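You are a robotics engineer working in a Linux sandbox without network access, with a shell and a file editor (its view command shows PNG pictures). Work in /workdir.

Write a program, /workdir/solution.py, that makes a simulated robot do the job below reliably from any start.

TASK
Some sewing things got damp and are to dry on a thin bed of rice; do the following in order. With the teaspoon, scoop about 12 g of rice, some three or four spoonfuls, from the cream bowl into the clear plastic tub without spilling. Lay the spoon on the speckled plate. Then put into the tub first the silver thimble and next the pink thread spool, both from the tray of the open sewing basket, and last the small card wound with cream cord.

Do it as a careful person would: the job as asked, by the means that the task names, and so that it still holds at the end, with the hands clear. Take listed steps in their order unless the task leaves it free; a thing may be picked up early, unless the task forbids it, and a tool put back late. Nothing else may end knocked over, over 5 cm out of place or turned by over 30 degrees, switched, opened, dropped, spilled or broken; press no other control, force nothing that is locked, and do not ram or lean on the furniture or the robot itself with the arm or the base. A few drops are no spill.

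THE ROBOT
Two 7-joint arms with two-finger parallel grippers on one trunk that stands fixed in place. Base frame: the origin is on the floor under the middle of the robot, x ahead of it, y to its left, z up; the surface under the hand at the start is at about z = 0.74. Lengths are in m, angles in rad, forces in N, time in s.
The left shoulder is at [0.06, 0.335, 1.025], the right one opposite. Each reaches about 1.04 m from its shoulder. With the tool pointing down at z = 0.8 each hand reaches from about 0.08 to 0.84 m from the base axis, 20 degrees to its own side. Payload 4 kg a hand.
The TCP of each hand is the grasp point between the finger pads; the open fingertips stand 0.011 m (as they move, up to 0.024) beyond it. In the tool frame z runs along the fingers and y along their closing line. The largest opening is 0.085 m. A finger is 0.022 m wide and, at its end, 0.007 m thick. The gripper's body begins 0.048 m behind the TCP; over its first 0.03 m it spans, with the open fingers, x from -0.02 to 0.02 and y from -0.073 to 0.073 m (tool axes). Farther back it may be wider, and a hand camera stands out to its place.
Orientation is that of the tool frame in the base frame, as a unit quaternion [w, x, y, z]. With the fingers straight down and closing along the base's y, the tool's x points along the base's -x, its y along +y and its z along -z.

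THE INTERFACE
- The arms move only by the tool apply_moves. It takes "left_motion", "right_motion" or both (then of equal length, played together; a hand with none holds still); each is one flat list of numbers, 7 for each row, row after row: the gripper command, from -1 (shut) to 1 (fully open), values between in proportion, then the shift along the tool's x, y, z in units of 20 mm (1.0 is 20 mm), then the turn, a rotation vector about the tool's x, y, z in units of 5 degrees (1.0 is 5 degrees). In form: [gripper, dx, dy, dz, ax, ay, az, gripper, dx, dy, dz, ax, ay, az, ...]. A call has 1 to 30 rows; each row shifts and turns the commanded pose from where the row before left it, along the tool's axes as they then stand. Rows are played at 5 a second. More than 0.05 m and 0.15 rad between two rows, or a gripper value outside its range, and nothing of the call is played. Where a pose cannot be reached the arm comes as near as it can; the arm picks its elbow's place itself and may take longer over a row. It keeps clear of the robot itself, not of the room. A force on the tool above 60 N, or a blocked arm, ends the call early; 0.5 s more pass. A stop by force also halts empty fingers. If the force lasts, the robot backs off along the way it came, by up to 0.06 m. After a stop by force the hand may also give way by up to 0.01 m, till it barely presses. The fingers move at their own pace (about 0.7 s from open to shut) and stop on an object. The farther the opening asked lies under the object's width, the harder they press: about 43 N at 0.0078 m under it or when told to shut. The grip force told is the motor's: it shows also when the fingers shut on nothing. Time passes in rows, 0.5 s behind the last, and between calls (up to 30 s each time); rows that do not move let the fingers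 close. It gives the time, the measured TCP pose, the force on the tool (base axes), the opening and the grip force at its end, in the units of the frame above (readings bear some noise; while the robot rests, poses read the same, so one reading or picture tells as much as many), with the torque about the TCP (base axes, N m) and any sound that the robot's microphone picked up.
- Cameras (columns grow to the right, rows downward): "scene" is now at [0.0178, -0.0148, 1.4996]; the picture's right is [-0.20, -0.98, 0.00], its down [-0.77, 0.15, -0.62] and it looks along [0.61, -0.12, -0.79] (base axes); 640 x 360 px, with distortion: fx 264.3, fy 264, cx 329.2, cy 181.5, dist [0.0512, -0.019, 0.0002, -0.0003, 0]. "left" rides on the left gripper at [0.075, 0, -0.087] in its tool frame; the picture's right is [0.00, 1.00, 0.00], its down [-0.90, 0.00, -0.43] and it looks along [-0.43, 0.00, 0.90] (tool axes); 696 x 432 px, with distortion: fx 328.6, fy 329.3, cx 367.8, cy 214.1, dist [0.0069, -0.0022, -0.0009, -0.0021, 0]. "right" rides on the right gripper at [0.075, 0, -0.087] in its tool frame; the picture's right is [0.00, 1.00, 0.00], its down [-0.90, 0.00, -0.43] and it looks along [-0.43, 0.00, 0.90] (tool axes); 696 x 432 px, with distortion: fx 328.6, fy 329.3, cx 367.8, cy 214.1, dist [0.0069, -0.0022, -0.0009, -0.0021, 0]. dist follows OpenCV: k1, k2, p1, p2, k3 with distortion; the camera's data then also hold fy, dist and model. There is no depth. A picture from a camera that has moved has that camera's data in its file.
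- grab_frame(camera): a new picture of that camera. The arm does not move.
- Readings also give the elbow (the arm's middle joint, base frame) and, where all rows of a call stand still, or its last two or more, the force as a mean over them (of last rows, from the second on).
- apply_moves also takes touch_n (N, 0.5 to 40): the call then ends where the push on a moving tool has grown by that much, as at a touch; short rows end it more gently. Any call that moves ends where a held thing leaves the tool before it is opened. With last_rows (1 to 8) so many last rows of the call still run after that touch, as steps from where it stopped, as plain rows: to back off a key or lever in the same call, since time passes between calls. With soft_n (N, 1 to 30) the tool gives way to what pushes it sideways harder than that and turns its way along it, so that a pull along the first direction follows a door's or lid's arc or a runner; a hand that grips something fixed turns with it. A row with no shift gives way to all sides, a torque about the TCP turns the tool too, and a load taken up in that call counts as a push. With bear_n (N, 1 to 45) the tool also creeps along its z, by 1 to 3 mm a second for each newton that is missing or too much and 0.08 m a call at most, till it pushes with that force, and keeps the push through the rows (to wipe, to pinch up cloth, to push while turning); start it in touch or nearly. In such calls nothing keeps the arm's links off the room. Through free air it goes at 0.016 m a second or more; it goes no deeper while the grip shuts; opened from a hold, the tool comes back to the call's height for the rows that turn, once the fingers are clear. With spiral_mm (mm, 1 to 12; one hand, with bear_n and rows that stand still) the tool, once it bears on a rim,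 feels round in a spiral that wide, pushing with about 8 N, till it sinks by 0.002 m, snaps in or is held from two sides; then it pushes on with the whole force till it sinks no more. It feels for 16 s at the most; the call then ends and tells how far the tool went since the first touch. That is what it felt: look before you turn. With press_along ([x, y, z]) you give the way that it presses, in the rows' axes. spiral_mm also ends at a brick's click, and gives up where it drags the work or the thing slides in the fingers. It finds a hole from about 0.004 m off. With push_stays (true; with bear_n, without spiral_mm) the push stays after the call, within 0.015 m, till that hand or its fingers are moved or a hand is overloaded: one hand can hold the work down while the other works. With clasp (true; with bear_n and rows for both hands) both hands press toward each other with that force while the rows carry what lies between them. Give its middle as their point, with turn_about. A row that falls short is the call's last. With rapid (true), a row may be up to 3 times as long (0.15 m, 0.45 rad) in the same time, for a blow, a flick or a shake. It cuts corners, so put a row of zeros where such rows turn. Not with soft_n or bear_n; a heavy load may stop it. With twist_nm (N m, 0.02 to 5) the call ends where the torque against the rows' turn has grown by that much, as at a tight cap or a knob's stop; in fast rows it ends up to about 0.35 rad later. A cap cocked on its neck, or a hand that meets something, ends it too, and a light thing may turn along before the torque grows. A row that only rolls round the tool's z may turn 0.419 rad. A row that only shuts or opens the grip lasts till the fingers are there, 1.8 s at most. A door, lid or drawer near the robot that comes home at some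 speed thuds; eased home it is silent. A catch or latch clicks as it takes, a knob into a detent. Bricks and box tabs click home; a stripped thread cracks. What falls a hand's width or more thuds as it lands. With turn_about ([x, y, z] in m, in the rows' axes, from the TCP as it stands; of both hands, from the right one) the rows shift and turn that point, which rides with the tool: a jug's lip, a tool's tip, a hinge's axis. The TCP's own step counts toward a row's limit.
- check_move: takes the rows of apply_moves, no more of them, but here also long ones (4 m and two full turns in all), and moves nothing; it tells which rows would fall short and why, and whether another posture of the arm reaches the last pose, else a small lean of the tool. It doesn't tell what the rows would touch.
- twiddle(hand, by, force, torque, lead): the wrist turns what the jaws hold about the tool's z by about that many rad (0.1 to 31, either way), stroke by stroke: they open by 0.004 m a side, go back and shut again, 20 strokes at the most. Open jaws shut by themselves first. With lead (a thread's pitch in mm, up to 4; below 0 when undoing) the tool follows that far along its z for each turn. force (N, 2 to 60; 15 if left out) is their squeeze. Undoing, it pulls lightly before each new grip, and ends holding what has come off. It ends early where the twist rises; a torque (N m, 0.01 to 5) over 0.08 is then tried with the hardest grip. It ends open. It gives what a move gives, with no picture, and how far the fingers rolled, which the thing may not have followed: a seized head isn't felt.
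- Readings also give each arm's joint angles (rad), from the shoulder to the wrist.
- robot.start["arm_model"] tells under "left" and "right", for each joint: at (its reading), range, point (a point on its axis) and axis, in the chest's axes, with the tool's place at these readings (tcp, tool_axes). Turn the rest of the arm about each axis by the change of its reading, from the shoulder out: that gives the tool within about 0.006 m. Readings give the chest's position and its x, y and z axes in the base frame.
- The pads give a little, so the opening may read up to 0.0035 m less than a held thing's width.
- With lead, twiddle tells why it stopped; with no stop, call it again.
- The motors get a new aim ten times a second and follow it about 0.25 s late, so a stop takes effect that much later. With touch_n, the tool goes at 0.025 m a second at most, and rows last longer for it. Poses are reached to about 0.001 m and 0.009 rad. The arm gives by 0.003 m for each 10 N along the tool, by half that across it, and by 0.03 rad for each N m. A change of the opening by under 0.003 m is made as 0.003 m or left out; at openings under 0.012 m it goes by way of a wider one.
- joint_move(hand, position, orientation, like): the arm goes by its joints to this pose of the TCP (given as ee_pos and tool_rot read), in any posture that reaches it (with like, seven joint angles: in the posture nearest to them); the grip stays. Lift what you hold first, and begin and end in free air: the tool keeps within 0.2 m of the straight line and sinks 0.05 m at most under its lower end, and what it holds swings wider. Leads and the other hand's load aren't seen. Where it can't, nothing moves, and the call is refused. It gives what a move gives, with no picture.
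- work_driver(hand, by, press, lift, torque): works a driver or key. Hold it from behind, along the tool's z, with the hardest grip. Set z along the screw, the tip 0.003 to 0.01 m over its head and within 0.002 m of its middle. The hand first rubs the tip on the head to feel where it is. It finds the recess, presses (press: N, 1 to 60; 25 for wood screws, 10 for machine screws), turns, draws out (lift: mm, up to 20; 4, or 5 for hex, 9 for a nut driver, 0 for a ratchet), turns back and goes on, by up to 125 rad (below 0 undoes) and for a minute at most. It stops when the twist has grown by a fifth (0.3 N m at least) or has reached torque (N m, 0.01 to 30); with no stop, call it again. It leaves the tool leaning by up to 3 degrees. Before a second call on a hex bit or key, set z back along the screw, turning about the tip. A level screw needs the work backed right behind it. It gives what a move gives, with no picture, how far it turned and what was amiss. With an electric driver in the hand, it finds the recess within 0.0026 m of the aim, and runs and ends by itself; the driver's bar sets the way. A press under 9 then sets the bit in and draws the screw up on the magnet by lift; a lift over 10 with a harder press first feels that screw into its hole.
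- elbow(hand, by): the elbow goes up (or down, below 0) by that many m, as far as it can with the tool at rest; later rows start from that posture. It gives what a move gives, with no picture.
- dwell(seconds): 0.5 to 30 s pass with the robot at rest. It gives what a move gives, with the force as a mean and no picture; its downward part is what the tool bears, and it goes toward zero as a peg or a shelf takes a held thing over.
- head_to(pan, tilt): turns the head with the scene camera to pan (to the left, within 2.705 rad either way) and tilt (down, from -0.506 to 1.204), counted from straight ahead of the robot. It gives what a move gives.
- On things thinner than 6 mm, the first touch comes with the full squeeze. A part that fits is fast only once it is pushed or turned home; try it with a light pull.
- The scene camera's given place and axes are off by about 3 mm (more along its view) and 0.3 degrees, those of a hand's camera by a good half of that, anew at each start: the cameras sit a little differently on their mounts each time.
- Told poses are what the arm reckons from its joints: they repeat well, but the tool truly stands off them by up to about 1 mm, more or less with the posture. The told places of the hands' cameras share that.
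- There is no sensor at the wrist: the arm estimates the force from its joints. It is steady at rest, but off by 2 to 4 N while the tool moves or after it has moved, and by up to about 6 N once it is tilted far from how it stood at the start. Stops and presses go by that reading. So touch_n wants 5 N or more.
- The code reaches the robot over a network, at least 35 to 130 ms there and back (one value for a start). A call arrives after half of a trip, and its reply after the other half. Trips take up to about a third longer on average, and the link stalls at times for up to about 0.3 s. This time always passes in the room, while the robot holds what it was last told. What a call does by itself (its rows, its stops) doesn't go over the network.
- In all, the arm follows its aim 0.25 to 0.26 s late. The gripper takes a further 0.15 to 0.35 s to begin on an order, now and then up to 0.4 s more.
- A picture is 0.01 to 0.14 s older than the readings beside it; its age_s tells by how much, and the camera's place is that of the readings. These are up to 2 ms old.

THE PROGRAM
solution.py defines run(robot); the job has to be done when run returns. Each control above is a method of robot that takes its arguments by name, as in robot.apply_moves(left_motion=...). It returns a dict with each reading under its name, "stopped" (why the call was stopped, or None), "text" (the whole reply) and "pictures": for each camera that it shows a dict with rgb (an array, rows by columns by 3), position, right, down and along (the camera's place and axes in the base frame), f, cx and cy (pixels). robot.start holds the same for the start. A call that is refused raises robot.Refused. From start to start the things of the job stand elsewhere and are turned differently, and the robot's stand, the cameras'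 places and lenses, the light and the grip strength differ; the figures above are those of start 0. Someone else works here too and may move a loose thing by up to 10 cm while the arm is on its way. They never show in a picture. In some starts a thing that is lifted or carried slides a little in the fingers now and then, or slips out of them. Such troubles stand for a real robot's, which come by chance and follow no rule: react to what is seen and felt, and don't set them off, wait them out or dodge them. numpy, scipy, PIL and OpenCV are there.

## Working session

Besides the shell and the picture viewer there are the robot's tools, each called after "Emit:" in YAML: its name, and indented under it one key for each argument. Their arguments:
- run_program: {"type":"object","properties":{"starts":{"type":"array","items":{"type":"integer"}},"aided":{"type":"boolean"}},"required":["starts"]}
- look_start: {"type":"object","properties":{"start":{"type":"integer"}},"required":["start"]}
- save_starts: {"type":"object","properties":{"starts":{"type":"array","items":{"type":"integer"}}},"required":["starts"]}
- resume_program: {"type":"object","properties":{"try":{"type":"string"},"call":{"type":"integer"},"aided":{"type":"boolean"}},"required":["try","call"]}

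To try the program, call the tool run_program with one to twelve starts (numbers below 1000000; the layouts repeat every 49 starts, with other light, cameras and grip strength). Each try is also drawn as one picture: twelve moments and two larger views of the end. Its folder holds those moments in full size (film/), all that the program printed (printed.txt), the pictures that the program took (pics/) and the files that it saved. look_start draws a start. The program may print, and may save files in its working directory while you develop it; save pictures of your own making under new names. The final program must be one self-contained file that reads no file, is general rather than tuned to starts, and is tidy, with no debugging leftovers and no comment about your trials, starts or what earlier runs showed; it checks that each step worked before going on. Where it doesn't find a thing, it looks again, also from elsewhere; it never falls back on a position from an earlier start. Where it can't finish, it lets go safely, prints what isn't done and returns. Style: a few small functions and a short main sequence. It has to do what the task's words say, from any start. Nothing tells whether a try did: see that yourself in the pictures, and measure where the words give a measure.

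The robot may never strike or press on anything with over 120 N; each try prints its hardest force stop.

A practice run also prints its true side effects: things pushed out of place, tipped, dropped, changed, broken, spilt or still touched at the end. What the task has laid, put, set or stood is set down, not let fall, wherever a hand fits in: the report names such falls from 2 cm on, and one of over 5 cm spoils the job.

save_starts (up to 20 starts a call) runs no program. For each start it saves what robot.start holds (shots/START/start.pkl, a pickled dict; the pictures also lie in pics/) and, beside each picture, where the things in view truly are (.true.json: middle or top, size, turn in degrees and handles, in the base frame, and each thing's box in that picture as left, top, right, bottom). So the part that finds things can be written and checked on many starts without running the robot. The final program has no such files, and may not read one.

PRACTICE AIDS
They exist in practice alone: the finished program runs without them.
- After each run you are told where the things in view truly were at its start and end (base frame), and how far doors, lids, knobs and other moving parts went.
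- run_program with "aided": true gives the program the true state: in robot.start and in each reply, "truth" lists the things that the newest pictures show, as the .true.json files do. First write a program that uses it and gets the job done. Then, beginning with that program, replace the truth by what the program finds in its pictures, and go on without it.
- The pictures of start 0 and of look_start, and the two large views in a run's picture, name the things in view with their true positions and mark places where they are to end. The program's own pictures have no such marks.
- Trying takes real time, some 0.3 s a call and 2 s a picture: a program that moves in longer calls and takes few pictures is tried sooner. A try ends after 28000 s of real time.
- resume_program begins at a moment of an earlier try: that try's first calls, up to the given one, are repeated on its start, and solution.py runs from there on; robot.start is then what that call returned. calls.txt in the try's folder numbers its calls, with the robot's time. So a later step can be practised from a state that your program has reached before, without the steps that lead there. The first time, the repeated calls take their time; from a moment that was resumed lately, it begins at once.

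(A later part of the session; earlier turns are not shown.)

```bash
cd /workdir; grep -v "^ *[0-9.]*    [lr] " runs/056_start100/log.txt | head -80; ls runs/056_start100; wc -l dev/p*.py
```

```text
   0.0 >> survey
   8.3 << mount [1.4 1.6 0.3]
  34.2 << mount [-1.6 -0.1  1.4]
  64.3 FIND bowl True 0.96 (0 0) cpu 0
  64.3 FIND tub True 0.48 (-0 0) -0 cpu 1
  64.3 FIND plate True 0.89 (0 1) cpu 0
  64.3 FIND spoon True 0.51 (0 1) -0 cpu 5
  64.3 FIND card True 0.73 (1 1) 1 cpu 1
  64.3 FIND glass True 0.36 (0 1) cpu 1
  64.3 FIND tray True 0.65 (-1 0) 0 cpu 3
  64.3 >> pick spoon
  86.8 CONFIRM spoon True 0.62 (-1 -1) -0
  93.2 >> put_on_table
  95.7 PRINT Trouble: the spoon slipped out.
  95.7 >> look_for spoon
  98.4 MOVED teaspoon (358 -73 747) -> (602 52 7) yaw -143.0 tilt 18
 104.7 FIND spoon False (None,) None (-244 -139 746) y0/-143.0 tilt 18 cpu 6
 116.9 FIND spoon False (None,) None (-244 -139 746) y0/-143.0 tilt 18 cpu 6
 130.2 FIND spoon False (None,) None (-244 -139 746) y0/-143.0 tilt 18 cpu 5
 142.6 FIND spoon False (None,) None (-244 -139 746) y0/-143.0 tilt 18 cpu 6
 155.2 FIND spoon False (None,) None (-244 -139 746) y0/-143.0 tilt 18 cpu 5
 167.1 FIND spoon False (None,) None (-244 -139 746) y0/-143.0 tilt 18 cpu 6
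 167.1 PRINT Trouble: the spoon is not to be seen.
 167.1 >> look_for spoon
 181.3 FIND spoon False (None,) None (-244 -139 746) y0/-143.0 tilt 18 cpu 5
 191.8 FIND spoon False (None,) None (-244 -139 746) y0/-143.0 tilt 18 cpu 6
 205.9 FIND spoon False (None,) None (-244 -139 746) y0/-143.0 tilt 18 cpu 5
 218.3 FIND spoon True 0.35 (-174 275) -116 cpu 7
 218.3 >> press_flat
 228.9 CONFIRM spoon False 0.09 (-174 275) -116
 228.9 >> look_for spoon
 234.7 FIND spoon False (None,) (-174 275) -116 cpu 3
 243.3 FIND spoon False (None,) (-174 275) -116 cpu 3
 251.5 FIND spoon False (None,) (-174 275) -116 cpu 2
 259.4 FIND spoon False (None,) (-174 275) -116 cpu 2
 268.8 FIND spoon False (None,) (-174 275) -116 cpu 3
 277.9 FIND spoon True 0.24 (-87 167) -91 cpu 3
 285.6 CONFIRM spoon False 0.22 (-87 167) -91
 285.6 >> look_for spoon
 293.0 FIND spoon False (None,) (-87 167) -91 cpu 2
 293.0 FIND spoon False ('tray',) (-87 167) -91 cpu 1
 302.0 FIND spoon False (None,) (-87 167) -91 cpu 3
 312.1 FIND spoon False (None,) (-87 167) -91 cpu 3
 321.7 FIND spoon False (None,) (-87 167) -91 cpu 2
 331.3 FIND spoon False (None,) (-87 167) -91 cpu 3
 340.4 FIND spoon False (None,) (-87 167) -91 cpu 2
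 340.4 PRINT Trouble: the spoon is not to be seen.
 340.4 >> pick spoon
 348.2 CONFIRM spoon False 0.04 (-87 167) -91
 348.2 >> look_for spoon
 355.0 FIND spoon False (None,) (-87 167) -91 cpu 3
 355.0 FIND spoon False ('tray',) (-87 167) -91 cpu 1
 365.4 FIND spoon False (None,) (-87 167) -91 cpu 2
 371.0 FIND spoon False (None,) (-87 167) -91 cpu 2
 378.3 FIND spoon False (None,) (-87 167) -91 cpu 2
 387.9 FIND spoon False (None,) (-87 167) -91 cpu 2
 396.2 FIND spoon False (None,) (-87 167) -91 cpu 2
 396.2 TROUBLE pick the spoon is not to be seen
 396.2 PRINT Trouble: the spoon is not to be seen.
 396.2 >> pick spoon
 402.4 CONFIRM spoon False 0.06 (-87 167) -91
 402.4 >> look_for spoon
 409.0 FIND spoon False (None,) (-87 167) -91 cpu 3
 409.0 FIND spoon False ('tray',) (-87 167) -91 cpu 1
 418.9 FIND spoon False (None,) (-87 167) -91 cpu 2
 424.3 FIND spoon False (None,) (-87 167) -91 cpu 2
 431.6 FIND spoon False (None,) (-87 167) -91 cpu 3
 441.5 FIND spoon False (None,) (-87 167) -91 cpu 3
 450.6 FIND spoon False (None,) (-87 167) -91 cpu 3
 450.6 TROUBLE pick the spoon is not to be seen
 450.6 PRINT Trouble: the spoon is not to be seen.
 450.6 >> pick spoon
 458.0 CONFIRM spoon False 0.06 (-87 167) -91
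 458.0 >> look_for spoon
 465.0 FIND spoon False (None,) (-87 167) -91 cpu 2
 465.0 FIND spoon False ('tray',) (-87 167) -91 cpu 1
 474.8 FIND spoon False (None,) (-87 167) -91 cpu 3
 481.0 FIND spoon False (None,) (-87 167) -91 cpu 2
 488.1 FIND spoon False (None,) (-87 167) -91 cpu 3
 497.8 FIND spoon False (None,) (-87 167) -91 cpu 3
calls.txt
film
film.png
log.txt
pics
printed.txt
solution.py
v00_mount.pkl
v01_survey.pkl
v02_survey.pkl
v03_survey.pkl
v04_survey.pkl
v05_survey.pkl
v06_survey.pkl
v07_survey.pkl
v08_survey.pkl
v09_mount.pkl
v100_look_for_spoon.pkl
v101_look_for_spoon.pkl
v102_look_for_spoon.pkl
v103_pick_spoon.pkl
v104_look_for_spoon.pkl
v105_look_for_spoon.pkl
v106_look_for_spoon.pkl
v107_look_for_spoon.pkl
v108_look_for_spoon.pkl
v109_look_for_spoon.pkl
v10_survey.pkl
v110_look_for_spoon.pkl
v111_look_for_spoon.pkl
v112_look_for_spoon.pkl
v113_look_for_spoon.pkl
v114_look_for_spoon.pkl
v115_look_for_spoon.pkl
v116_look_for_spoon.pkl
v117_look_for_spoon.pkl
v118_look_for_spoon.pkl
v119_pick_spoon.pkl
v11_survey.pkl
v120_look_for_spoon.pkl
v121_look_for_spoon.pkl
v122_look_for_spoon.pkl
v123_look_for_spoon.pkl
v124_look_for_spoon.pkl
v125_look_for_spoon.pkl
v126_look_for_spoon.pkl
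v127_look_for_spoon.pkl
v128_look_for_spoon.pkl
v129_look_for_spoon.pkl
v12_survey.pkl
v130_look_for_spoon.pkl
v131_look_for_spoon.pkl
v132_look_for_spoon.pkl
v133_look_for_spoon.pkl
v134_look_for_spoon.pkl
v135_pick_spoon.pkl
v136_look_for_spoon.pkl
v137_look_for_spoon.pkl
v138_look_for_spoon.pkl
v139_look_for_spoon.pkl
v13_survey.pkl
v140_look_for_spoon.pkl
v141_look_for_spoon.pkl
v142_look_for_spoon.pkl
v143_look_for_spoon.pkl
v144_look_for_spoon.pkl
v145_look_for_spoon.pkl
v146_look_for_spoon.pkl
v147_look_for_spoon.pkl
v148_look_for_spoon.pkl
v149_look_for_spoon.pkl
v14_survey.pkl
v150_look_for_spoon.pkl
v151_pick_spoon.pkl
v152_look_for_spoon.pkl
v153_look_for_spoon.pkl
v154_look_for_spoon.pkl
v155_look_for_spoon.pkl
v156_look_for_spoon.pkl
v157_look_for_spoon.pkl
v158_look_for_spoon.pkl
v159_look_for_spoon.pkl
v15_survey.pkl
v160_look_for_spoon.pkl
v161_look_for_spoon.pkl
v162_look_for_spoon.pkl
v163_look_for_spoon.pkl
v164_look_for_spoon.pkl
v165_look_for_spoon.pkl
v166_look_for_spoon.pkl
v167_pick_spoon.pkl
v168_look_for_spoon.pkl
v169_look_for_spoon.pkl
v16_survey.pkl
v170_look_for_spoon.pkl
v171_look_for_spoon.pkl
v172_look_for_spoon.pkl
v173_look_for_spoon.pkl
v174_look_for_spoon.pkl
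v175_look_for_spoon.pkl
v176_look_for_spoon.pkl
v177_look_for_spoon.pkl
v178_look_for_spoon.pkl
v179_look_for_spoon.pkl
v17_survey.pkl
v180_look_for_spoon.pkl
v181_look_for_spoon.pkl
v182_look_for_spoon.pkl
v183_pick_spoon.pkl
v184_look_for_spoon.pkl
v185_look_for_spoon.pkl
v186_look_for_spoon.pkl
v187_look_for_spoon.pkl
v188_look_for_spoon.pkl
v189_look_for_spoon.pkl
v18_survey.pkl
v190_look_for_spoon.pkl
v191_look_for_spoon.pkl
v192_look_for_spoon.pkl
v193_look_for_spoon.pkl
v194_look_for_spoon.pkl
v195_look_for_spoon.pkl
v196_look_for_spoon.pkl
v197_look_for_spoon.pkl
v198_look_for_spoon.pkl
v19_survey.pkl
v20_survey.pkl
v21_survey.pkl
v22_pick_spoon.pkl
v23_look_for_spoon.pkl
v24_look_for_spoon.pkl
v25_look_for_spoon.pkl
v26_look_for_spoon.pkl
v27_look_for_spoon.pkl
v28_look_for_spoon.pkl
v29_look_for_spoon.pkl
v30_look_for_spoon.pkl
v31_look_for_spoon.pkl
v32_look_for_spoon.pkl
v33_look_for_spoon.pkl
v34_look_for_spoon.pkl
v35_look_for_spoon.pkl
v36_look_for_spoon.pkl
v37_look_for_spoon.pkl
v38_look_for_spoon.pkl
v39_look_for_spoon.pkl
v40_look_for_spoon.pkl
v41_look_for_spoon.pkl
v42_look_for_spoon.pkl
v43_look_for_spoon.pkl
v44_look_for_spoon.pkl
v45_look_for_spoon.pkl
v46_look_for_spoon.pkl
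v47_look_for_spoon.pkl
v48_look_for_spoon.pkl
v49_look_for_spoon.pkl
v50_look_for_spoon.pkl
v51_look_for_spoon.pkl
v52_look_for_spoon.pkl
v53_press_flat.pkl
v54_look_for_spoon.pkl
v55_look_for_spoon.pkl
v56_look_for_spoon.pkl
v57_look_for_spoon.pkl
v58_look_for_spoon.pkl
v59_look_for_spoon.pkl
v60_look_for_spoon.pkl
v61_look_for_spoon.pkl
v62_look_for_spoon.pkl
v63_look_for_spoon.pkl
v64_look_for_spoon.pkl
v65_look_for_spoon.pkl
v66_look_for_spoon.pkl
v67_look_for_spoon.pkl
v68_look_for_spoon.pkl
v69_look_for_spoon.pkl
v70_press_flat.pkl
v71_look_for_spoon.pkl
v72_look_for_spoon.pkl
v73_look_for_spoon.pkl
v74_look_for_spoon.pkl
v75_look_for_spoon.pkl
v76_look_for_spoon.pkl
v77_look_for_spoon.pkl
v78_look_for_spoon.pkl
v79_look_for_spoon.pkl
v80_look_for_spoon.pkl
v81_look_for_spoon.pkl
v82_look_for_spoon.pkl
v83_look_for_spoon.pkl
v84_look_for_spoon.pkl
v85_look_for_spoon.pkl
v86_look_for_spoon.pkl
v87_pick_spoon.pkl
v88_look_for_spoon.pkl
v89_look_for_spoon.pkl
v90_look_for_spoon.pkl
v91_look_for_spoon.pkl
v92_look_for_spoon.pkl
v93_look_for_spoon.pkl
v94_look_for_spoon.pkl
v95_look_for_spoon.pkl
v96_look_for_spoon.pkl
v97_look_for_spoon.pkl
v98_look_for_spoon.pkl
v99_look_for_spoon.pkl
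   83 dev/p1_geom.py
  141 dev/p2_vision.py
  119 dev/p3_shapes.py
  171 dev/p4_room.py
  136 dev/p5_arm.py
  413 dev/p6_steps.py
 1063 total
```

```bash
cd /workdir; cat dev/p6_steps.py
```

```text
# ---------------------------------------------------------------- looking for things

STATIONS = {"left": (360, [(0.42, 0.33), (0.5, 0.24), (0.62, 0.26), (0.76, 0.26)]),
            "right": (90, [(0.38, -0.02), (0.6, -0.02), (0.66, -0.14), (0.6, -0.28), (0.38, -0.22), (0.42, -0.5)])}
RESTS = {"left": hand((0.6, 0.35, 1.09), 360, 15), "right": hand((0.55, -0.33, 1.02), 0, 15)}


def overhead(point, yaw):
    """The hand pose whose camera is at that point and looks straight down."""
    return pinned(hand((0, 0, 0), yaw, 25), LENS, point)


def yaws_near(yaw, step=15):
    return sorted(range(0, 360, step), key=lambda other: abs(wrap(other - yaw)))


def rest(arm):
    if gap_between(arm.pose, RESTS[arm.side]) > 0.01:
        arm.go(RESTS[arm.side])


def tour(arm, shift=(0, 0)):
    """Pairs of pictures of the arm's side of the table."""
    yaw, stations = STATIONS[arm.side]
    poses = [overhead((*np.add(station, shift), 1.2), yaw) @ frame((0, side, 0)) for station in stations for side in (-0.02, 0.02)]
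    if not arm.room.overview:
        arm.unfold(poses[0])
        arm.mount_error = arm.mount_error + mount_error(arm.look(), arm.pose)
    pictures = []
    for pose in poses:
        arm.go(pose)
        pictures.append(arm.look())
    rest(arm)
    return pictures


def survey(left, right):
    """Finds the things of the job and the clutter round them, from other places too if need be."""
    room = left.room
    for shift in ((0, 0), (-0.03, -0.04), (-0.06, 0.01)):
        basket, table = tour(left, shift), tour(right, shift)
        if not room.overview:
            room.overview, room.clutter = (basket + table)[::2], clutter(basket + table)
        for name in ("bowl", "tub", "plate", "spoon", "card", "glass"):
            if name not in room.places:
                room.find(name, table[::2], (0.55, -0.2, TABLE), 0.42)
        if "tray" not in room.places and room.find("tray", basket[::2], (0.66, 0.3, TABLE + 0.07), 0.2):
            room.places["thimble"] = room.places["spool"] = room.places["tray"]
            room.lost = {"thimble", "spool"}
        if set(room.places) == set(BODIES):
            return
    raise Trouble("not found: " + ", ".join(sorted(set(BODIES) - set(room.places))))


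def views(arm, point):
    """Pictures from three places round that point."""
    pictures = []
    for offset in ((-0.06, 0.065, 0), (-0.015, 0, 0), (-0.06, -0.065, 0)):
        with contextlib.suppress(NoRoom):
            options = [[overhead(apply(frame(point, yaw), offset), yaw)] for yaw in yaws_near(heading(arm.pose))]
            arm.begin(options, enough=0.025, least=0.02, pace=0.4 if arm.held else 1)
            pictures.append(arm.look())
    return pictures


def look_for(arm, name):
    """Searches the table and the vessels near the thing's last place, the likeliest first, and then farther afield."""
    room = arm.room
    last = np.array([*room.places[name][:2, 3], TABLE])
    sites = [(0.03, None, last, 0.125)]
    for vessel, (floor, radius) in VESSELS.items():
        distance = np.linalg.norm(room.places[vessel][:2, 3] - last[:2]) - radius
        if name in FALLEN and distance < 0.15:
            sites.append((distance, vessel, room.places[vessel][:3, 3] + (0, 0, floor), radius))
    sites += [(1, None, np.clip(last + offset, room.extent[0], room.extent[1]), 0.2) for offset in [(0, 0, 0), *DETOURS[-8::2]]]
    for _, vessel, middle, reach in sorted(sites, key=lambda site: site[0]):
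        if room.find(name, views(arm, middle + (0, 0, max(0.24, 1.6 * reach))), middle, reach, vessel):
            return
    room.doubts = []
    raise Trouble(f"the {name} is not to be seen")


def approach(arm, name, options, **how):
    """Begins the best option (hand poses in the thing's frame), sees from there where the thing is, returns the poses."""
    room, steady = arm.room, False
    if name in room.lost:
        look_for(arm, name)
    for _ in range(4):
        before = room.places[name]
        option = arm.begin([[before @ pose for pose in option] for option in options], **how)
        if room.confirm(name, arm.look()) or steady:
            return [room.places[name] @ inverse(before) @ pose for pose in option]
        look_for(arm, name)
        steady = gap_between(before, room.places[name]) < 0.005
    raise Trouble(f"the {name} could not be made out from close by")


def check_laid(arm, name, look, vessel):
    """Makes sure that the thing is in the vessel, seen from here or from round about, or at least not beside it."""
    room, place = arm.room, arm.room.places[name][:3, 3]
    for get_pictures in (lambda: [arm.look()], lambda: views(arm, place + (0, 0, 0.22))):
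        pictures = get_pictures()
        if sureness(look, *search(pictures, SHAPES[look], frame(place), 0.03, count=4)[0]) > 1:
            return
    room.looks[name] = name
    if room.find(name, pictures, (*place[:2], TABLE), 0.15):
        raise Trouble(f"the {name} is beside the {vessel}")
    print(f"The {name} was set down, but it cannot be made out in the {vessel}.")


# ---------------------------------------------------------------- picking up and setting down

WIDTHS = {"spoon": 0.008, "thimble": 0.018, "spool": 0.029, "card": 0.06}
BITES = {"thimble": 0.01, "spool": 0.02, "card": 0.013}     # height of the fingertips over the thing's foot
NUDGES = np.array([(0, 0, 0), (0, -4, 0), (-5, 0, 0), (5, 0, 0), (0, 4, 0), (-10, 0, 0), (10, 0, 0)]) / 1000


def grasp(name, yaw, lean, along=0.0, roll=0.0):
    """A hand pose in the thing's frame. The card is held behind its middle, so that the fingers pass the spool in the tub."""
    height = BITES.get(name, 0.011 * abs(np.sin(np.radians(lean))) + 0.0007)
    tips = (along - 0.008 * (name == "card"), 0, height)
    return frame(yaw=yaw) @ pinned(frame(roll=roll) @ hand((0, 0, 0), 0, lean), (0, 0, tip_depth(WIDTHS[name])), tips)


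def pick(arm, name, grasps, **how):
    arm.fingers(WIDTHS[name] + 0.014)
    options = [[raised(pose, 0.05), raised(pose, 0.02), pose] for pose in grasps]
    try:
        above, near, goal = approach(arm, name, options, ignored=name, **how)
    except NoRoom:
        arm.room.doubt(name)
        raise
    arm.follow([near])
    arm.feel(goal if name in BITES else raised(goal, -0.003))
    if gap_between(arm.pose, goal) < 0.005:
        arm.fingers(0)
    if abs(arm.opening - WIDTHS[name]) > 0.004:
        arm.fingers(WIDTHS[name] + 0.014)
        arm.follow([above])
        arm.room.doubt(name)
        raise Trouble(f"the {name} was missed")
    arm.held, arm.grip = name, inverse(arm.room.places[name]) @ arm.pose
    if name in BITES:
        arm.grip = frame(yaw=-heading(arm.grip)) @ arm.grip
    arm.follow([raised(goal, 0.05)], step=0.015)


def landing(arm, place, height=0.06):
    return [raised(place @ arm.grip, rise) for rise in (height, 0.025, 0)]


def set_down(arm, poses, press=0.004):
    """Lowers the held thing until it touches, lets go and draws back; after too early a touch it tries a little to the side."""
    above, near, goal = poses
    for tries, nudge in enumerate(NUDGES):
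        arm.follow([frame(nudge) @ near], step=0.015)
        arm.feel(frame(nudge) @ raised(goal, -press))
        if arm.pose[2, 3] < goal[2, 3] + 0.006 + 0.002 * tries:
            break
    else:
        arm.follow([above], step=0.015)
        raise Trouble(f"something is in the way of the {arm.held}")
    goal = frame(nudge) @ goal
    arm.room.places[arm.held] = goal @ inverse(arm.grip)
    if arm.room.looks[arm.held] != arm.held:
        arm.room.lost.add(arm.held)
    arm.fingers(arm.opening + 0.007)
    arm.follow([raised(goal, 0.03)], step=0.01)
    arm.follow([frame(nudge) @ above])


def put_on_table(arm, near, yaws, next_grasp=None):
    """Sets the held thing down on a free spot, where it can be taken with next_grasp if that is given."""
    places = (place for place in arm.room.free_places(arm.held, near, yaws)
              if next_grasp is None or any(arm.ranked([[place @ next_grasp]], None, 0.02, 0.02)))
    set_down(arm, arm.begin((landing(arm, place, 0.04) for place in places), enough=0.025))


def put_aside(right, next_grasp):
    put_on_table(right, RESTS["right"][:3, 3], (-30, -60, 0, 30, 60), next_grasp)


def hand_over(giver, taker, grip):
    """In the air, the taker takes the giver's thing with that grip."""
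    name, goal, back = giver.held, giver.pose @ inverse(giver.grip) @ grip, frame((0, 0, -0.05))
    taker.fingers(WIDTHS[name] + 0.014)
    taker.go(goal @ back)
    taker.follow([goal], step=0.01)
    taker.fingers(0)
    taken = abs(taker.opening - WIDTHS[name]) < 0.004
    if taken:
        taker.held, taker.grip = name, grip
    empty = giver if taken else taker
    empty.fingers(WIDTHS[name] + 0.014)
    empty.follow([empty.pose @ back], step=0.01)
    if not taken:
        giver.room.looks[name] = None
        raise Trouble(f"the {name} did not change hands")


# ---------------------------------------------------------------- the rice

# The spoon's tip through the bowl: ahead of the bowl's middle, over the table, and how steeply it points down.
STROKE = [(0.03, 0.1, 0), (-0.03, 0.09, 58), (-0.03, 0.04, 60), (-0.025, 0.025, 58), (-0.015, 0.015, 52), (0, 0.014, 44),
          (0.02, 0.015, 38), (0.035, 0.019, 31.5), (0.045, 0.026, 26.5), (0.053, 0.036, 21), (0.056, 0.05, 14.5),
          (0.052, 0.07, 5), (0.04, 0.085, 0)]
RICE_WANTED = 12.0
GRAMS_PER_MM2 = 0.0032      # of covered floor
GRAMS_PILED = 0.8           # of each spoonful after the third, which partly falls on rice
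FROM_BEHIND = grasp("spoon", 0, 25, -0.02)


def spoon_at(arm, tip, turn):
    return pinned(turn, TIP, tip) @ arm.grip


def press_flat(arm):
    """A spoon that lies canted would roll in the grip; a touch on the end of its handle settles it."""
    arm.fingers(0)
    options = [[raised(grasp("spoon", yaw, 25, along), rise) for rise in (0.05, 0.02, -0.003)] for yaw, along in ((0, -0.05), (180, 0.06))]
    with contextlib.suppress(NoRoom):
        above, near, goal = approach(arm, "spoon", options, ignored="spoon")
        arm.follow([near])
        arm.feel(goal)
        arm.follow([near, above], step=0.01)


def pick_spoon(arm):
    """Picks the spoon up from behind, or else any way that there is room for; if it lay in rice, that is tipped back."""
    if "spoon" in arm.room.lost:
        look_for(arm, "spoon")
        if arm.room.looks["spoon"] == "spoon":
            press_flat(arm)
    others = [grasp("spoon", yaw, lean, along * (1 if yaw == 0 else -1))
              for along in (-0.015, 0.005, -0.035, -0.052) for lean in (10, 25, 0, -15, 35) for yaw in (0, 180)]
    pick(arm, "spoon", [FROM_BEHIND, *others], enough=0.009)
    for vessel in ("bowl", "tub"):
        if arm.room.looks["spoon"] in FALLEN["spoon", vessel]:
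            pour(arm, vessel, (0, 0))


def turn_over(left, right):
    """The left hand takes the upturned spoon by its end and rolls it over, and the right hand takes it back."""
    if right.held:
        right.go(frame((0.42, -0.1, 1.05), -90) @ right.grip)
        hand_over(right, left, UPTURNED @ pinned(frame(roll=180) @ hand((0, 0, 0), 0, 90), (0, 0, tip_depth(0.008)), (-0.052, 0, 0.0012)))
        left.grip, left.room.looks["spoon"] = inverse(UPTURNED) @ left.grip, None
        left.follow([left.pose @ frame(yaw=-angle * np.sign(left.joints[6])) for angle in (90, 180)])
    hand_over(left, right, raised(FROM_BEHIND, -0.006))
    left.unfold(RESTS["left"])


def take_spoon(left, right):
    """Gets hold of the spoon from behind and right side up; if it does not lie right for that, it is first laid in the open."""
    for _ in range(9):
        from_behind = right.held and gap_between(right.grip, FROM_BEHIND) < 0.005 and np.linalg.norm(turn_between(right.grip, FROM_BEHIND)) < 0.05
        if from_behind and right.room.looks["spoon"] == "spoon":
            return
        if left.held or from_behind and right.room.looks["spoon"] == "upturned spoon":
            turn_over(left, right)
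        elif right.held:
            put_aside(right, FROM_BEHIND)
        else:
            rest(left)
            pick_spoon(right)
    raise Trouble("the spoon could not be taken properly")


def scoop(arm, heading_wanted, dip):
    """Fills the spoon; tilting it to the sides and forward by dip then leaves the loose grains in the bowl."""
    options = [[frame(yaw=yaw) @ spoon_at(arm, (x, 0, z), frame(pitch=pitch)) for x, z, pitch in STROKE]
               for yaw in yaws_near(heading_wanted)]
    poses = approach(arm, "bowl", options, ignored="bowl")
    arm.follow(poses[1:3], step=0.02)
    level = poses[-1] @ inverse(arm.grip)
    shake = [level @ frame(pitch=pitch, roll=roll) @ arm.grip for pitch, roll in ((0, 10), (0, -10), (-5, 0), (dip, 0), (0, 0))]
    arm.follow(poses[3:] + shake, step=0.006, turn=0.05)


def tipping(arm, place, yaw, aside):
    """Hand poses that tip the spoon out over that place, over its tip or somewhat aside of it."""
    tilts = ((0, 0.09), (10, 0.07), (25, 0.052), (45, 0.038), (68 + abs(aside) / 4, 0.033))
    return [spoon_at(arm, np.add(place, (0, 0, z)), frame(yaw=yaw + aside, pitch=tilt) @ frame(yaw=-aside)) for tilt, z in tilts]


def pour(arm, vessel, place):
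    yaws = yaws_near(heading(inverse(arm.room.places[vessel]) @ arm.pose))
    options = [tipping(arm, (*place, 0.03 * (vessel == "bowl")), yaw, aside) for yaw in yaws for aside in (0, -25, 25, -45, 45)]
    poses = approach(arm, vessel, options, enough=0.007, pace=0.4)
    arm.follow(poses[1:], step=0.008, turn=0.07)
    arm.room.spoonfuls += vessel == "tub"
    arm.follow(poses[-2::-1])


def look_into_tub(arm):
    """A picture of the tub's floor, taken with the hand rolled so that the spoon does not hide it."""
    options = [[pinned(frame(yaw=yaw, roll=roll) @ hand((0, 0, 0), 0, 25), LENS, (0, 0, 0.24))]
               for yaw in yaws_near(heading(arm.pose)) for roll in (25, -25)]
    approach(arm, "tub", options)
    return arm.picture


def fill_tub(left, arm):
    """Spoons rice onto the barest part of the tub's floor; the less is missing, the more of each spoonful is tipped back."""
    room, along, grams = arm.room, -0.016, 0
    while True:
        if room.spoonfuls:
            picture = look_into_tub(arm)
            cover = rice_cover(picture, room.places["tub"])
            grams = cover.sum() * GRAMS_PER_MM2 + GRAMS_PILED * max(room.spoonfuls - 3, 0)
            along = np.clip(np.convolve(cover.sum(0), np.hanning(55), "valid").argmin() - 25, -16, 22) / 1000
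            if room.spoonfuls >= 3 and grams > RICE_WANTED - 1:
                return
            if arm.held and np.linalg.norm(bowl_shift([picture], arm.pose @ inverse(arm.grip))) > 0.012:
                room.looks["spoon"] = None
        if room.spoonfuls >= 9:
            raise Trouble("there is too little rice in the tub")
        take_spoon(left, arm)
        dip = np.interp((RICE_WANTED - grams) / max(3 - room.spoonfuls, 1), (1, 4), (26, 11))
        scoop(arm, (75 if along > 0 else -50) + heading(room.places["tub"]), dip)
        pour(arm, "tub", (0.004, along))


def lay_spoon(left, arm):
    take_spoon(left, arm)
    options = [landing(arm, frame((0, 0, 0.008), yaw), 0.11) for yaw in yaws_near(heading(arm.pose), 30)]
    set_down(arm, approach(arm, "plate", options, enough=0.01))
    check_laid(arm, "spoon", "laid spoon", "plate")


# ---------------------------------------------------------------- the sewing things

SLOTS = {"thimble": (-0.018, 0.036), "spool": (0.02, 0.036), "card": (0.0, -0.016)}
TUB_VIEWS = [(-0.1, 0.1, 0.1), (-0.08, 0, 0.12)]    # where the held thing does not hide the tub


def take(arm, name, yaw_wanted, attitudes, **how):
    """Picks the thing up with the first of the attitudes (roll, lean) that has room, meeting its sides squarely."""
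    if name in arm.room.lost:
        look_for(arm, name)
    step = {"card": 180, "lying thimble": 90, "lying spool": 90}.get(arm.room.looks[name], 15)
    yaws = yaws_near(yaw_wanted - heading(arm.room.places[name]), step)
    pick(arm, name, [grasp(name, yaw, lean, roll=roll) for roll, lean in attitudes for yaw in yaws], **how)


def bring_over(left, name):
    """The right hand does not reach the tray, nor the left one the tub: the thing changes hands on the table."""
    if not left.held:
        take(left, name, 60, itertools.product((0, 10, -10, 20, -20), repeat=2), enough=0.006, least=0.001)
    put_on_table(left, np.array([0.46, 0.08]), yaws_near(heading(left.pose), 30))


def lower_into_tub(arm):
    poses = landing(arm, frame((*SLOTS[arm.held], 0.009)), 0.07)
    try:
        _, *poses = approach(arm, "tub", [[frame(view) @ arm.grip, *poses] for view in TUB_VIEWS], ignored="tub", least=0)
    except NoRoom:
        put_aside(arm, grasp(arm.held, 0, 25))
        raise
    arm.follow(poses[:1])
    set_down(arm, poses, press=0)


def put_in_tub(left, right, name):
    room = right.room
    if left.held or room.places[name][1, 3] > 0.16:
        rest(right)
        bring_over(left, name)
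    rest(left)
    try:
        if not right.held:
            take(right, name, 0, [(0, lean) for lean in (25, 12, 0, -12)], enough=0.009)
    except Trouble:
        fell_in = (np.abs(inverse(room.places["tub"]) @ room.places[name])[:2, 3] < (0.036, 0.056)).all()
        if right.held or not fell_in:
            raise
    else:
        lower_into_tub(right)
    check_laid(right, name, room.looks[name] or name, "tub")


# ---------------------------------------------------------------- the job

def attempt(robot, step, *arguments):
    """Whether the step worked, at the tenth try at the latest."""
    for _ in range(10):
        try:
            step(*arguments)
            return True
        except (Trouble, robot.Refused) as trouble:
            print(f"Trouble: {trouble}.")
    return False


def clear_hand(arm):
    if arm.held:
        put_on_table(arm, arm.pose[:3, 3], yaws_near(heading(arm.pose), 30))
    rest(arm)


def run(robot):
    room = Room()
    left, right = Arm(robot, "left", room), Arm(robot, "right", room)
    steps = [("finding the things", survey, left, right), ("rice into the tub", fill_tub, left, right),
             ("spoon onto the plate", lay_spoon, left, right), *((f"{name} into the tub", put_in_tub, left, right, name) for name in SLOTS)]
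    while steps and attempt(robot, *steps[0][1:]):
        steps.pop(0)
    for arm in (left, right):
        attempt(robot, clear_hand, arm)
    if steps:
        print("Not done: " + ", ".join(step[0] for step in steps) + ".")
```

```bash
cd /workdir; cat dev/p4_room.py dev/p5_arm.py; sed -n 1,40p runs/056_start100/log.txt | tail -5; grep -n "^ *9[0-9]\.[0-9]" runs/056_start100/log.txt | head -20;  grep -n "^ *8[0-9]\.[0-9]" runs/056_start100/log.txt | head
```

```text
# ---------------------------------------------------------------- where the things are

def mount_error(picture, pose):
    """How far the camera sits off its told place (tool axes), from where it sees the open fingers; 0 if it hardly sees them."""
    picture, plane = dict(picture, free=np.ones_like(picture["free"])), pose @ PAD_PLANE
    fits, planes = zip(*(refine([picture], PADS, plane @ frame((0, 0, z)), 0.012) for z in np.linspace(-0.01, 0.01, 41)))
    if max(fits) < PADS["least"]:
        return np.zeros(3)
    seen = np.average(planes, 0, (np.array(fits) - 0.8 * max(fits)).clip(0))
    return (plane - seen)[:3, 3] @ pose[:3, :3]


def is_pink(pictures, pose):
    """Whether the spool's thread, seen from the side, is pink against its white end."""
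    tints = []
    for picture in pictures:
        x, y, z = picture["position"] - pose[:3, 3]
        side = [(0.0125 * np.cos(a), 0.0125 * np.sin(a), height)
                for a in np.arctan2(y, x) + np.linspace(-0.5, 0.5, 7) for height in (0.006, 0.009, 0.012, 0.015)]
        thread, end = colour(picture, pose[:3, 3] + side), colour(picture, apply(pose, ring(0.009, 0.03)))
        if np.hypot(x, y) > 0.25 * z and len(thread) and len(end):
            tints.append((np.median(thread, 0) - np.median(end, 0)) @ (1, -2, 1))
    return bool(tints) and np.median(tints) > 0.04


def is_short(pictures, pose):
    """Whether the light streak along the spoon's handle ends where a spoon does, unlike that of a cord."""
    lengths = [0]
    for picture in pictures:
        points = lattice(pose, 130, 0.001, 0.005)
        light, free = sample(picture, "light", points), sample(picture, "free", points) > 0.99
        handle = np.s_[70:150, 125:136]
        if free[handle].mean() > 0.7:
            streaks = cv2.connectedComponents(np.uint8(free & (light > np.median(light[free]) + 0.85)))[1]
            cells = np.argwhere(np.isin(streaks, streaks[handle]) & (streaks > 0))
            lengths.append(np.linalg.norm(np.ptp(cells, 0)) if len(cells) else 0)
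    return np.median(lengths[1:] or lengths) < 150


def bowl_shift(pictures, place, cell=0.0004):
    """From where the spoon's bowl would be with the spoon at place, to where it is."""
    outline = marks(SPOON_OUTLINE[6:-6] - (0, 0, TIP[2]), edge=1)
    place, wanted, fits = place @ frame((0, 0, TIP[2])), turned_marks(outline, 0, cell)[1], 0
    shifts = np.mgrid[-30:31, -4:5, -20:21].reshape(3, -1).T / 1000
    for picture in pictures:
        field, eye = edge_field([picture], lattice(place, 300, cell), 0.05), apply(inverse(place), picture["position"])
        rays = outline[:, :3] + shifts[:, None] - eye
        cells = np.float32((eye[:2] - rays[..., :2] * eye[2] / rays[..., 2:]) / cell + 300)[..., ::-1]
        fits += sum(cv2.remap(field[k], cells, None, cv2.INTER_LINEAR) @ wanted[k] for k in (2, 3))
    return shifts[fits.argmax()]


def holds_up(look, pictures, pose):
    """Tells a thing from others of much the same outline."""
    if look in FALLEN["spoon"]:
        return is_short(pictures, pose) and (look == "spoon" or bowl_shift(pictures, pose)[2] < -0.0055)
    return look != "spool" or is_pink(pictures, pose)


def sureness(look, fit, pose):
    """Over 1 if the fit is good enough. The thimble mirrors a pale vessel, so it is fainter there than on the table."""
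    return fit / SHAPES[look]["least"] * (2 if look == "thimble" and pose[2, 3] > TABLE + 0.003 else 1)


def rice_cover(picture, tub):
    """Which square millimetres of the tub's floor are covered with rice: grains are lighter than it, their gaps darker."""
    inside = np.hypot(*(np.abs(np.mgrid[-32:33, -52:53]) - [[[21]], [[41]]]).clip(0)) < 11
    light = sample(picture, "light", lattice(tub, 52, 0.001, 0.004)[20:-20])
    rough = cv2.blur(np.abs(cv2.Laplacian(light, -1)), (7, 7))
    light -= np.median(light[inside & (rough <= np.percentile(rough[inside], 15))])
    grains = inside & ((light > max(0.4 * np.percentile(light[inside], 97), 0.06)) | (light < -0.08))
    return inside & (cv2.morphologyEx(np.uint8(grains), cv2.MORPH_CLOSE, np.ones((3, 3))) > 0)


class Room:
    """What is known of the table: the places of the things, and the clutter besides them."""

    def __init__(self):
        self.places, self.clutter, self.overview = {}, np.zeros((0, 3)), []
        self.lost = set()       # things whose place is only where to start looking
        self.looks = {name: name for name in BODIES}                # the shape each was last seen in; None after a mishap
        self.extent = np.array([(1, 1, TABLE), (0, -1, TABLE)])     # of all that was seen to stand on the table
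        self.doubts, self.spoonfuls = [], 0

    def settle(self, name, pose):
        """Notes the thing's place; what stands there is no clutter."""
        self.places[name] = pose
        self.lost.discard(name)
        body, points = apply(pose, BODIES[name])[:, :2], self.clutter
        self.extent[:, :2] = np.minimum(self.extent[0, :2], body.min(0)), np.maximum(self.extent[1, :2], body.max(0))
        if name == "tray":
            own = KDTree(body).query(points[:, :2])[0] < 0.015
            own |= (np.abs(apply(inverse(pose), points)) < (0.12, 0.08, 0.015)).all(1)
        else:
            own = np.linalg.norm(points[:, :2] - pose[:2, 3], axis=1) < np.linalg.norm(body - pose[:2, 3], axis=1).max() + 0.015
        self.clutter = points[~own]

    def lose(self, name, near):
        self.places[name], self.looks[name] = frame(near), None
        self.lost.add(name)

    def doubt(self, name):
        """The thing could not be taken where it seemed to be."""
        self.doubts.append(self.places[name])
        self.lose(name, self.places[name][:3, 3])

    def possible(self, pose, vessel):
        """Whether a thing can be there: on the table, not under a vessel, and not where grasps have failed twice."""
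        under = [np.linalg.norm((self.places[other] - pose)[:2, 3]) < VESSELS[other][1] for other in set(VESSELS) & set(self.places)]
        return 0.2 < pose[0, 3] < 0.9 and (vessel or not any(under)) and sum(gap_between(pose, old) < 0.025 for old in self.doubts) < 2

    def confirm(self, name, picture):
        """Whether the thing is about where it was; notes its exact place."""
        shape = SHAPES[self.looks[name]]
        fit, pose = refine([picture], shape, self.places[name] @ inverse(shape["seat"]), 0.008, in_view=0.4)
        sure = sureness(self.looks[name], fit, pose) > 1
        if sure:
            self.settle(name, pose @ shape["seat"])
        return sure

    def find(self, name, pictures, guess, reach, vessel=None):
        """Whether the thing is within reach of guess; notes its place and its look."""
        looks = [name] if self.looks[name] == name else FALLEN.get((name, vessel), FALLEN[name])
        found = [(sureness(look, fit, pose), look, pose) for look in looks for fit, pose in search(pictures, SHAPES[look], frame(guess), reach)]
        for sure, look, pose in sorted(found, key=lambda each: -each[0]):
            place = pose @ frame(yaw=180 * (SHAPES[look]["period"] == 180 and heading(pose) > 90)) @ SHAPES[look]["seat"]
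            if sure > 1 and self.possible(place, vessel or name in VESSELS) and holds_up(look, pictures, pose):
                self.looks[name] = look
                self.settle(name, place)
                return True
        return False

    def cloud(self, *ignored):
        known = set(self.places) - self.lost - set(ignored)
        return np.concatenate([self.clutter, *(apply(self.places[name], BODIES[name]) for name in known)])

    def free_places(self, name, near, yaws):
        """Poses for the thing on bare table, the roomiest and those nearest to near first."""
        points = lattice(frame((0.55, -0.15, TABLE)), 250, 0.002)
        fields = np.array([edge_field([picture], points, 0.1)[4:] for picture in self.overview])
        busy, seen = sum(cv2.blur(edges, (7, 7)) > 0.17 for edges in fields[:, 0]), fields[:, 1].sum(0)
        bare = (seen > 0.5) & (busy <= seen / 2) & ((points > self.extent[0]) & (points < self.extent[1]))[..., :2].all(2)
        room = cv2.distanceTransform(np.pad(bare, 1).astype(np.uint8), cv2.DIST_L2, 5)[1:-1, 1:-1] * 0.002
        spots = points[::10, ::10][room[::10, ::10] > 0.03]
        space = KDTree(self.cloud(name)[:, :2]).query(spots[:, :2])[0]
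        merit = np.minimum(space, 0.145 if name == "spoon" else 0.11) - 0.2 * np.linalg.norm(spots[:, :2] - near[:2], axis=1)
        for place in (frame(spot, yaw) for spot in spots[np.argsort(-merit)] for yaw in yaws):
            cells = np.round((apply(place, BODIES[name]) - points[0, 0])[:, :2] / 0.002).astype(int).clip(0, 500)
            if room[tuple(cells.T)].min() > 0.025:
                yield place


def hand_boxes(opening, load):
    """Boxes (low corner, high corner) round the hand's half with positive y and what it holds."""
    inner, tip = opening / 2, tip_depth(opening)
    finger = [(-0.011, inner, tip - 0.05, 0.011, inner + out, tip - back)
              for out, back in ((0.008, 0), (0.014, 0.024), (0.02, 0.031), (0.026, 0.038))]
    rest = [(-0.02, 0, -0.11, 0.02, inner + 0.032, tip - 0.045), (-0.02, 0, -0.105, 0.02, 0.064 + inner / 4, -0.06),
            (-0.038, 0, -0.14, 0.038, 0.045, -0.065), (0, 0, -0.14, 0.094, 0.02, -0.083), (-0.05, 0, -0.36, 0.075, 0.05, -0.14)]
    return np.r_[finger, rest, np.c_[load, load][load[:, 1] >= 0]]


def clearance(pose, boxes, cloud, most=0.03):
    """The distance between the hand at that pose and the cloud."""
    points = apply(inverse(pose), cloud)
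    points[:, 1] = np.abs(points[:, 1])
    near = points[((points > boxes[:, :3].min(0) - most) & (points < boxes[:, 3:].max(0) + most)).all(1), None]
    outside = np.maximum(boxes[:, :3] - near, near - boxes[:, 3:]).clip(0)
    return np.sqrt((outside ** 2).sum(2).min(initial=most ** 2))


# ---------------------------------------------------------------- an arm

class Arm:
    def __init__(self, robot, side, room):
        self.robot, self.side, self.room = robot, side, room
        self.command, self.picture, self.mount_error = 1.0, None, np.zeros(3)
        self.held = self.grip = None        # name of the held thing, the hand's pose in that thing's frame
        self.note(robot.start)

    def note(self, reply):
        self.pose = frame(reply[self.side + "_ee_pos"])
        self.pose[:3, :3] = Rotation.from_quat(np.roll(reply[self.side + "_tool_rot"], -1)).as_matrix()
        self.opening, self.elbow, self.joints = [reply[f"{self.side}_{key}"] for key in ("finger_gap", "elbow", "joint angles")]

    def unfold(self, goal):
        """Goes by the joints to goal, in the posture that the arm works in."""
        self.play(self.rows([raised(self.pose, max(1.11 - self.pose[2, 3], 0))], 0.04, 0.13))
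        turn = np.roll(Rotation.from_matrix(goal[:3, :3]).as_quat(), 1)
        self.note(self.robot.joint_move(hand=self.side, position=goal[:3, 3].tolist(), orientation=turn.tolist(), like=POSTURES[self.side]))

    def untwist(self):
        """Drawn in and put out again, the right arm's first joint comes back from the end of its range."""
        for goal in (hand((0.35, -0.5, 1.05), 0, 15), RESTS["right"]):
            self.follow(self.route(goal) or [self.pose])

    def look(self):
        picture = self.robot.grab_frame(camera=self.side)["pictures"][self.side]
        picture["position"] = picture["position"] + self.pose[:3, :3] @ self.mount_error
        self.picture = prepared(picture, self.pose, self.opening)
        return self.picture

    def rows(self, poses, step, turn):
        rows, last = [], self.pose
        for pose in poses:
            spin = turn_between(last, pose)
            count = int(max(gap_between(last, pose) / step, np.linalg.norm(spin) / turn)) + 1
            shift = (pose[:3, 3] - last[:3, 3]) / count
            rows += [[self.command, *(shift @ blend(last, pose, k / count)[:3, :3] / 0.02), *np.degrees(spin / count) / 5]
                     for k in range(count)]
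            last = pose
        return np.array(rows)

    def play(self, rows, **stops):
        """Whether the rows ran to their end. The left arm goes in short stretches, to keep its elbow off the wall."""
        stretch = 8 if self.side == "left" and not stops else 30
        for first in range(0, len(rows), stretch):
            reply = self.robot.apply_moves(**{self.side + "_motion": rows[first:first + stretch].ravel().tolist()}, **stops)
            self.note(reply)
            if self.held and (self.opening < 0.001 or "left the tool" in reply["text"]):
                self.room.lose(self.held, (*(self.pose @ inverse(self.grip))[:2, 3], TABLE))
                name, self.held = self.held, None
                raise Trouble(f"the {name} slipped out")
            if self.held and self.opening < WIDTHS[self.held] / 2:
                self.room.looks[self.held] = None      # it has turned in the fingers
            if reply["stopped"]:
                return False
            if self.elbow[1] > 0.39:
                self.note(self.robot.elbow(hand=self.side, by=0.1))
        return True

    def follow(self, poses, step=0.04, turn=0.13):
        if not self.play(self.rows(poses, step, turn)) or gap_between(self.pose, poses[-1]) > 0.008:
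            raise Trouble(f"the {self.side} arm was held up")

    def feel(self, goal):
        """Moves towards goal until it touches something."""
        self.play(self.rows([goal], 0.004, 0.05), touch_n=6)

    def fingers(self, opening):
        self.command, self.held = float(np.clip(opening / 0.0425 - 1, -1, 1)), None
        self.play(np.array([[self.command, 0, 0, 0, 0, 0, 0]]))

    def boxes(self):
        return hand_boxes(self.opening, apply(inverse(self.grip), BODIES[self.held]) if self.held else np.zeros((0, 3)))

    def in_reach(self, pose):
        """By the wrist's place. Hand and wrist also have to stay off the table and off the wall behind the basket."""
        wrist, leftmost = apply(pose, (0, 0, -HAND_LENGTH)), self.room.places.get("tray", frame((0, 0.3, 0)))[1, 3] + 0.09
        return (0.31 < np.linalg.norm(wrist - SHOULDERS[self.side]) < ARM_SPAN and wrist[2] > TABLE + 0.15
                and pose[1, 3] < leftmost and wrist[1] < max(pose[1, 3], 0.36) + 0.003)

    def sweep(self, a, b):
        """Poses from a to b, turning the way that the wrist allows."""
        first, last = [wrap(np.degrees(np.arctan2(p[0, 1], -p[1, 1])), LEAST_YAW[self.side]) for p in (a, b)]
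        count = int(max(gap_between(a, b) / 0.036, abs(last - first) / 14)) + 1
        return [pinned(frame(yaw=first + part * (last - first)) @ blend(frame(yaw=-first) @ a, frame(yaw=-last) @ b, part),
                       (0, 0, 0), blend(a, b, part)[:3, 3]) for part in np.arange(1, count + 1) / count]

    def route(self, goal):
        """The lowest way to goal that is clear of everything."""
        boxes, cloud, ends = self.boxes(), self.room.cloud(self.held), (self.pose, goal)

        def clear(poses):
            return all(map(self.in_reach, poses)) and all(clearance(pose, boxes, cloud) >= 0.025 for pose in poses)

        for height in np.arange(min(self.pose[2, 3], goal[2, 3], 1.14), 1.15, 0.025):
            a, b = [raised(end, max(height - end[2, 3], 0)) for end in ends]
            if min(clearance(end, boxes, cloud) for end in (a, b)) >= 0.025:
                straight = self.sweep(a, b)
                vias = (frame(detour) @ straight[len(straight) // 2] for detour in DETOURS)
                for way in itertools.chain([straight], (self.sweep(a, via) + self.sweep(via, b) for via in vias if clear([via]))):
                    if clear(way[2::4]) and clear(way):
                        return [a, *way, goal]
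        return None

    def passes_check(self, poses):
        poses = [poses[k] for k in sorted(set(np.linspace(0, len(poses) - 1, 28).round().astype(int)))]
        return "every row is in reach" in self.robot.check_move(**{self.side + "_motion": self.rows(poses, 9, 9).ravel().tolist()})

    def ranked(self, options, ignored, enough, least):
        """The options that are in reach: those with enough clearance in their order, then the others by their clearance."""
        boxes, cloud, tight = self.boxes(), self.room.cloud(self.held, ignored), []
        for option in options:
            if all(map(self.in_reach, option)):
                space = min(clearance(pose, boxes, cloud) for pose in option)
                if space >= enough:
                    yield option
                elif space >= least:
                    tight.append((space, option))
        yield from (option for _, option in sorted(tight, key=lambda pair: -pair[0]))

    def begin(self, options, ignored=None, enough=0.012, least=0.002, pace=1.0):
        """Goes to the start of the best option (a list of poses) that can be done, and returns that option."""
        if self.side == "right" and self.joints[0] < -1.45 and self.joints[1] < -0.3 and pace == 1:
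            self.untwist()
        for option in itertools.islice(self.ranked(options, ignored, enough, least), 12):
            way = self.route(option[0])
            if way and self.passes_check(way + option[1:]):
                self.follow(way, 0.04 * pace, 0.13 * pace)
                return option
        raise NoRoom(f"the {self.side} hand has no room")

    def go(self, goal):
        self.begin([[goal]])
  64.3 FIND spoon True 0.51 (0 1) -0 cpu 5
  64.3 FIND card True 0.73 (1 1) 1 cpu 1
  64.3 FIND glass True 0.36 (0 1) cpu 1
  64.3 FIND tray True 0.65 (-1 0) 0 cpu 3
  64.3 >> pick spoon
45:  90.5    r (350 -91 766) yaw 64 gap 0.0215 elb (285 -234 1367) q [0.4, 0.6, -0.3, 2.2, 0.4, 0.2, 0.1] ['stopped in row 6 (right hand): the force on the tool changed by as much as was asked; the ']
46:  91.8    r (350 -91 766) yaw 64 gap 0.0078 elb (285 -234 1368) q [0.4, 0.6, -0.3, 2.2, 0.4, 0.2, 0.1] 
47:  93.2    r (348 -91 816) yaw 65 gap 0.0078 elb (251 -274 1396) q [0.3, 0.5, -0.4, 2.2, 0.3, 0.3, 0.1] 
48:  93.2 >> put_on_table
49:  95.7    r (349 -104 930) yaw 61 gap 0.0 elb (155 -330 1435) q [0.1, 0.2, -0.6, 2.1, 0.1, 0.7, 0.3] ['stopped in row 4 (right hand): the held thing left the tool; the commanded pose is now the']
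50:  95.7 PRINT Trouble: the spoon slipped out.
51:  95.7 >> look_for spoon
52:  98.4    r (319 -192 869) yaw 105 gap 0.0 elb (217 -477 1386) q [-0.7, 0.6, -1.0, 2.3, 0.1, 0.6, 1.6] 
53:  98.4 MOVED teaspoon (358 -73 747) -> (602 52 7) yaw -143.0 tilt 18
41:  83.0    r (550 -330 1020) yaw -0 gap 0.0215 elb (175 -347 1429) q [-0.1, 0.3, -0.1, 1.6, 0.0, 1.0, -0.0] 
42:  86.8    r (348 -90 815) yaw 65 gap 0.0215 elb (252 -272 1395) q [0.3, 0.5, -0.4, 2.2, 0.3, 0.3, 0.2] 
43:  86.8 CONFIRM spoon True 0.62 (-1 -1) -0
44:  88.1    r (349 -91 786) yaw 65 gap 0.0215 elb (270 -250 1380) q [0.4, 0.6, -0.3, 2.2, 0.4, 0.2, 0.1] 
```

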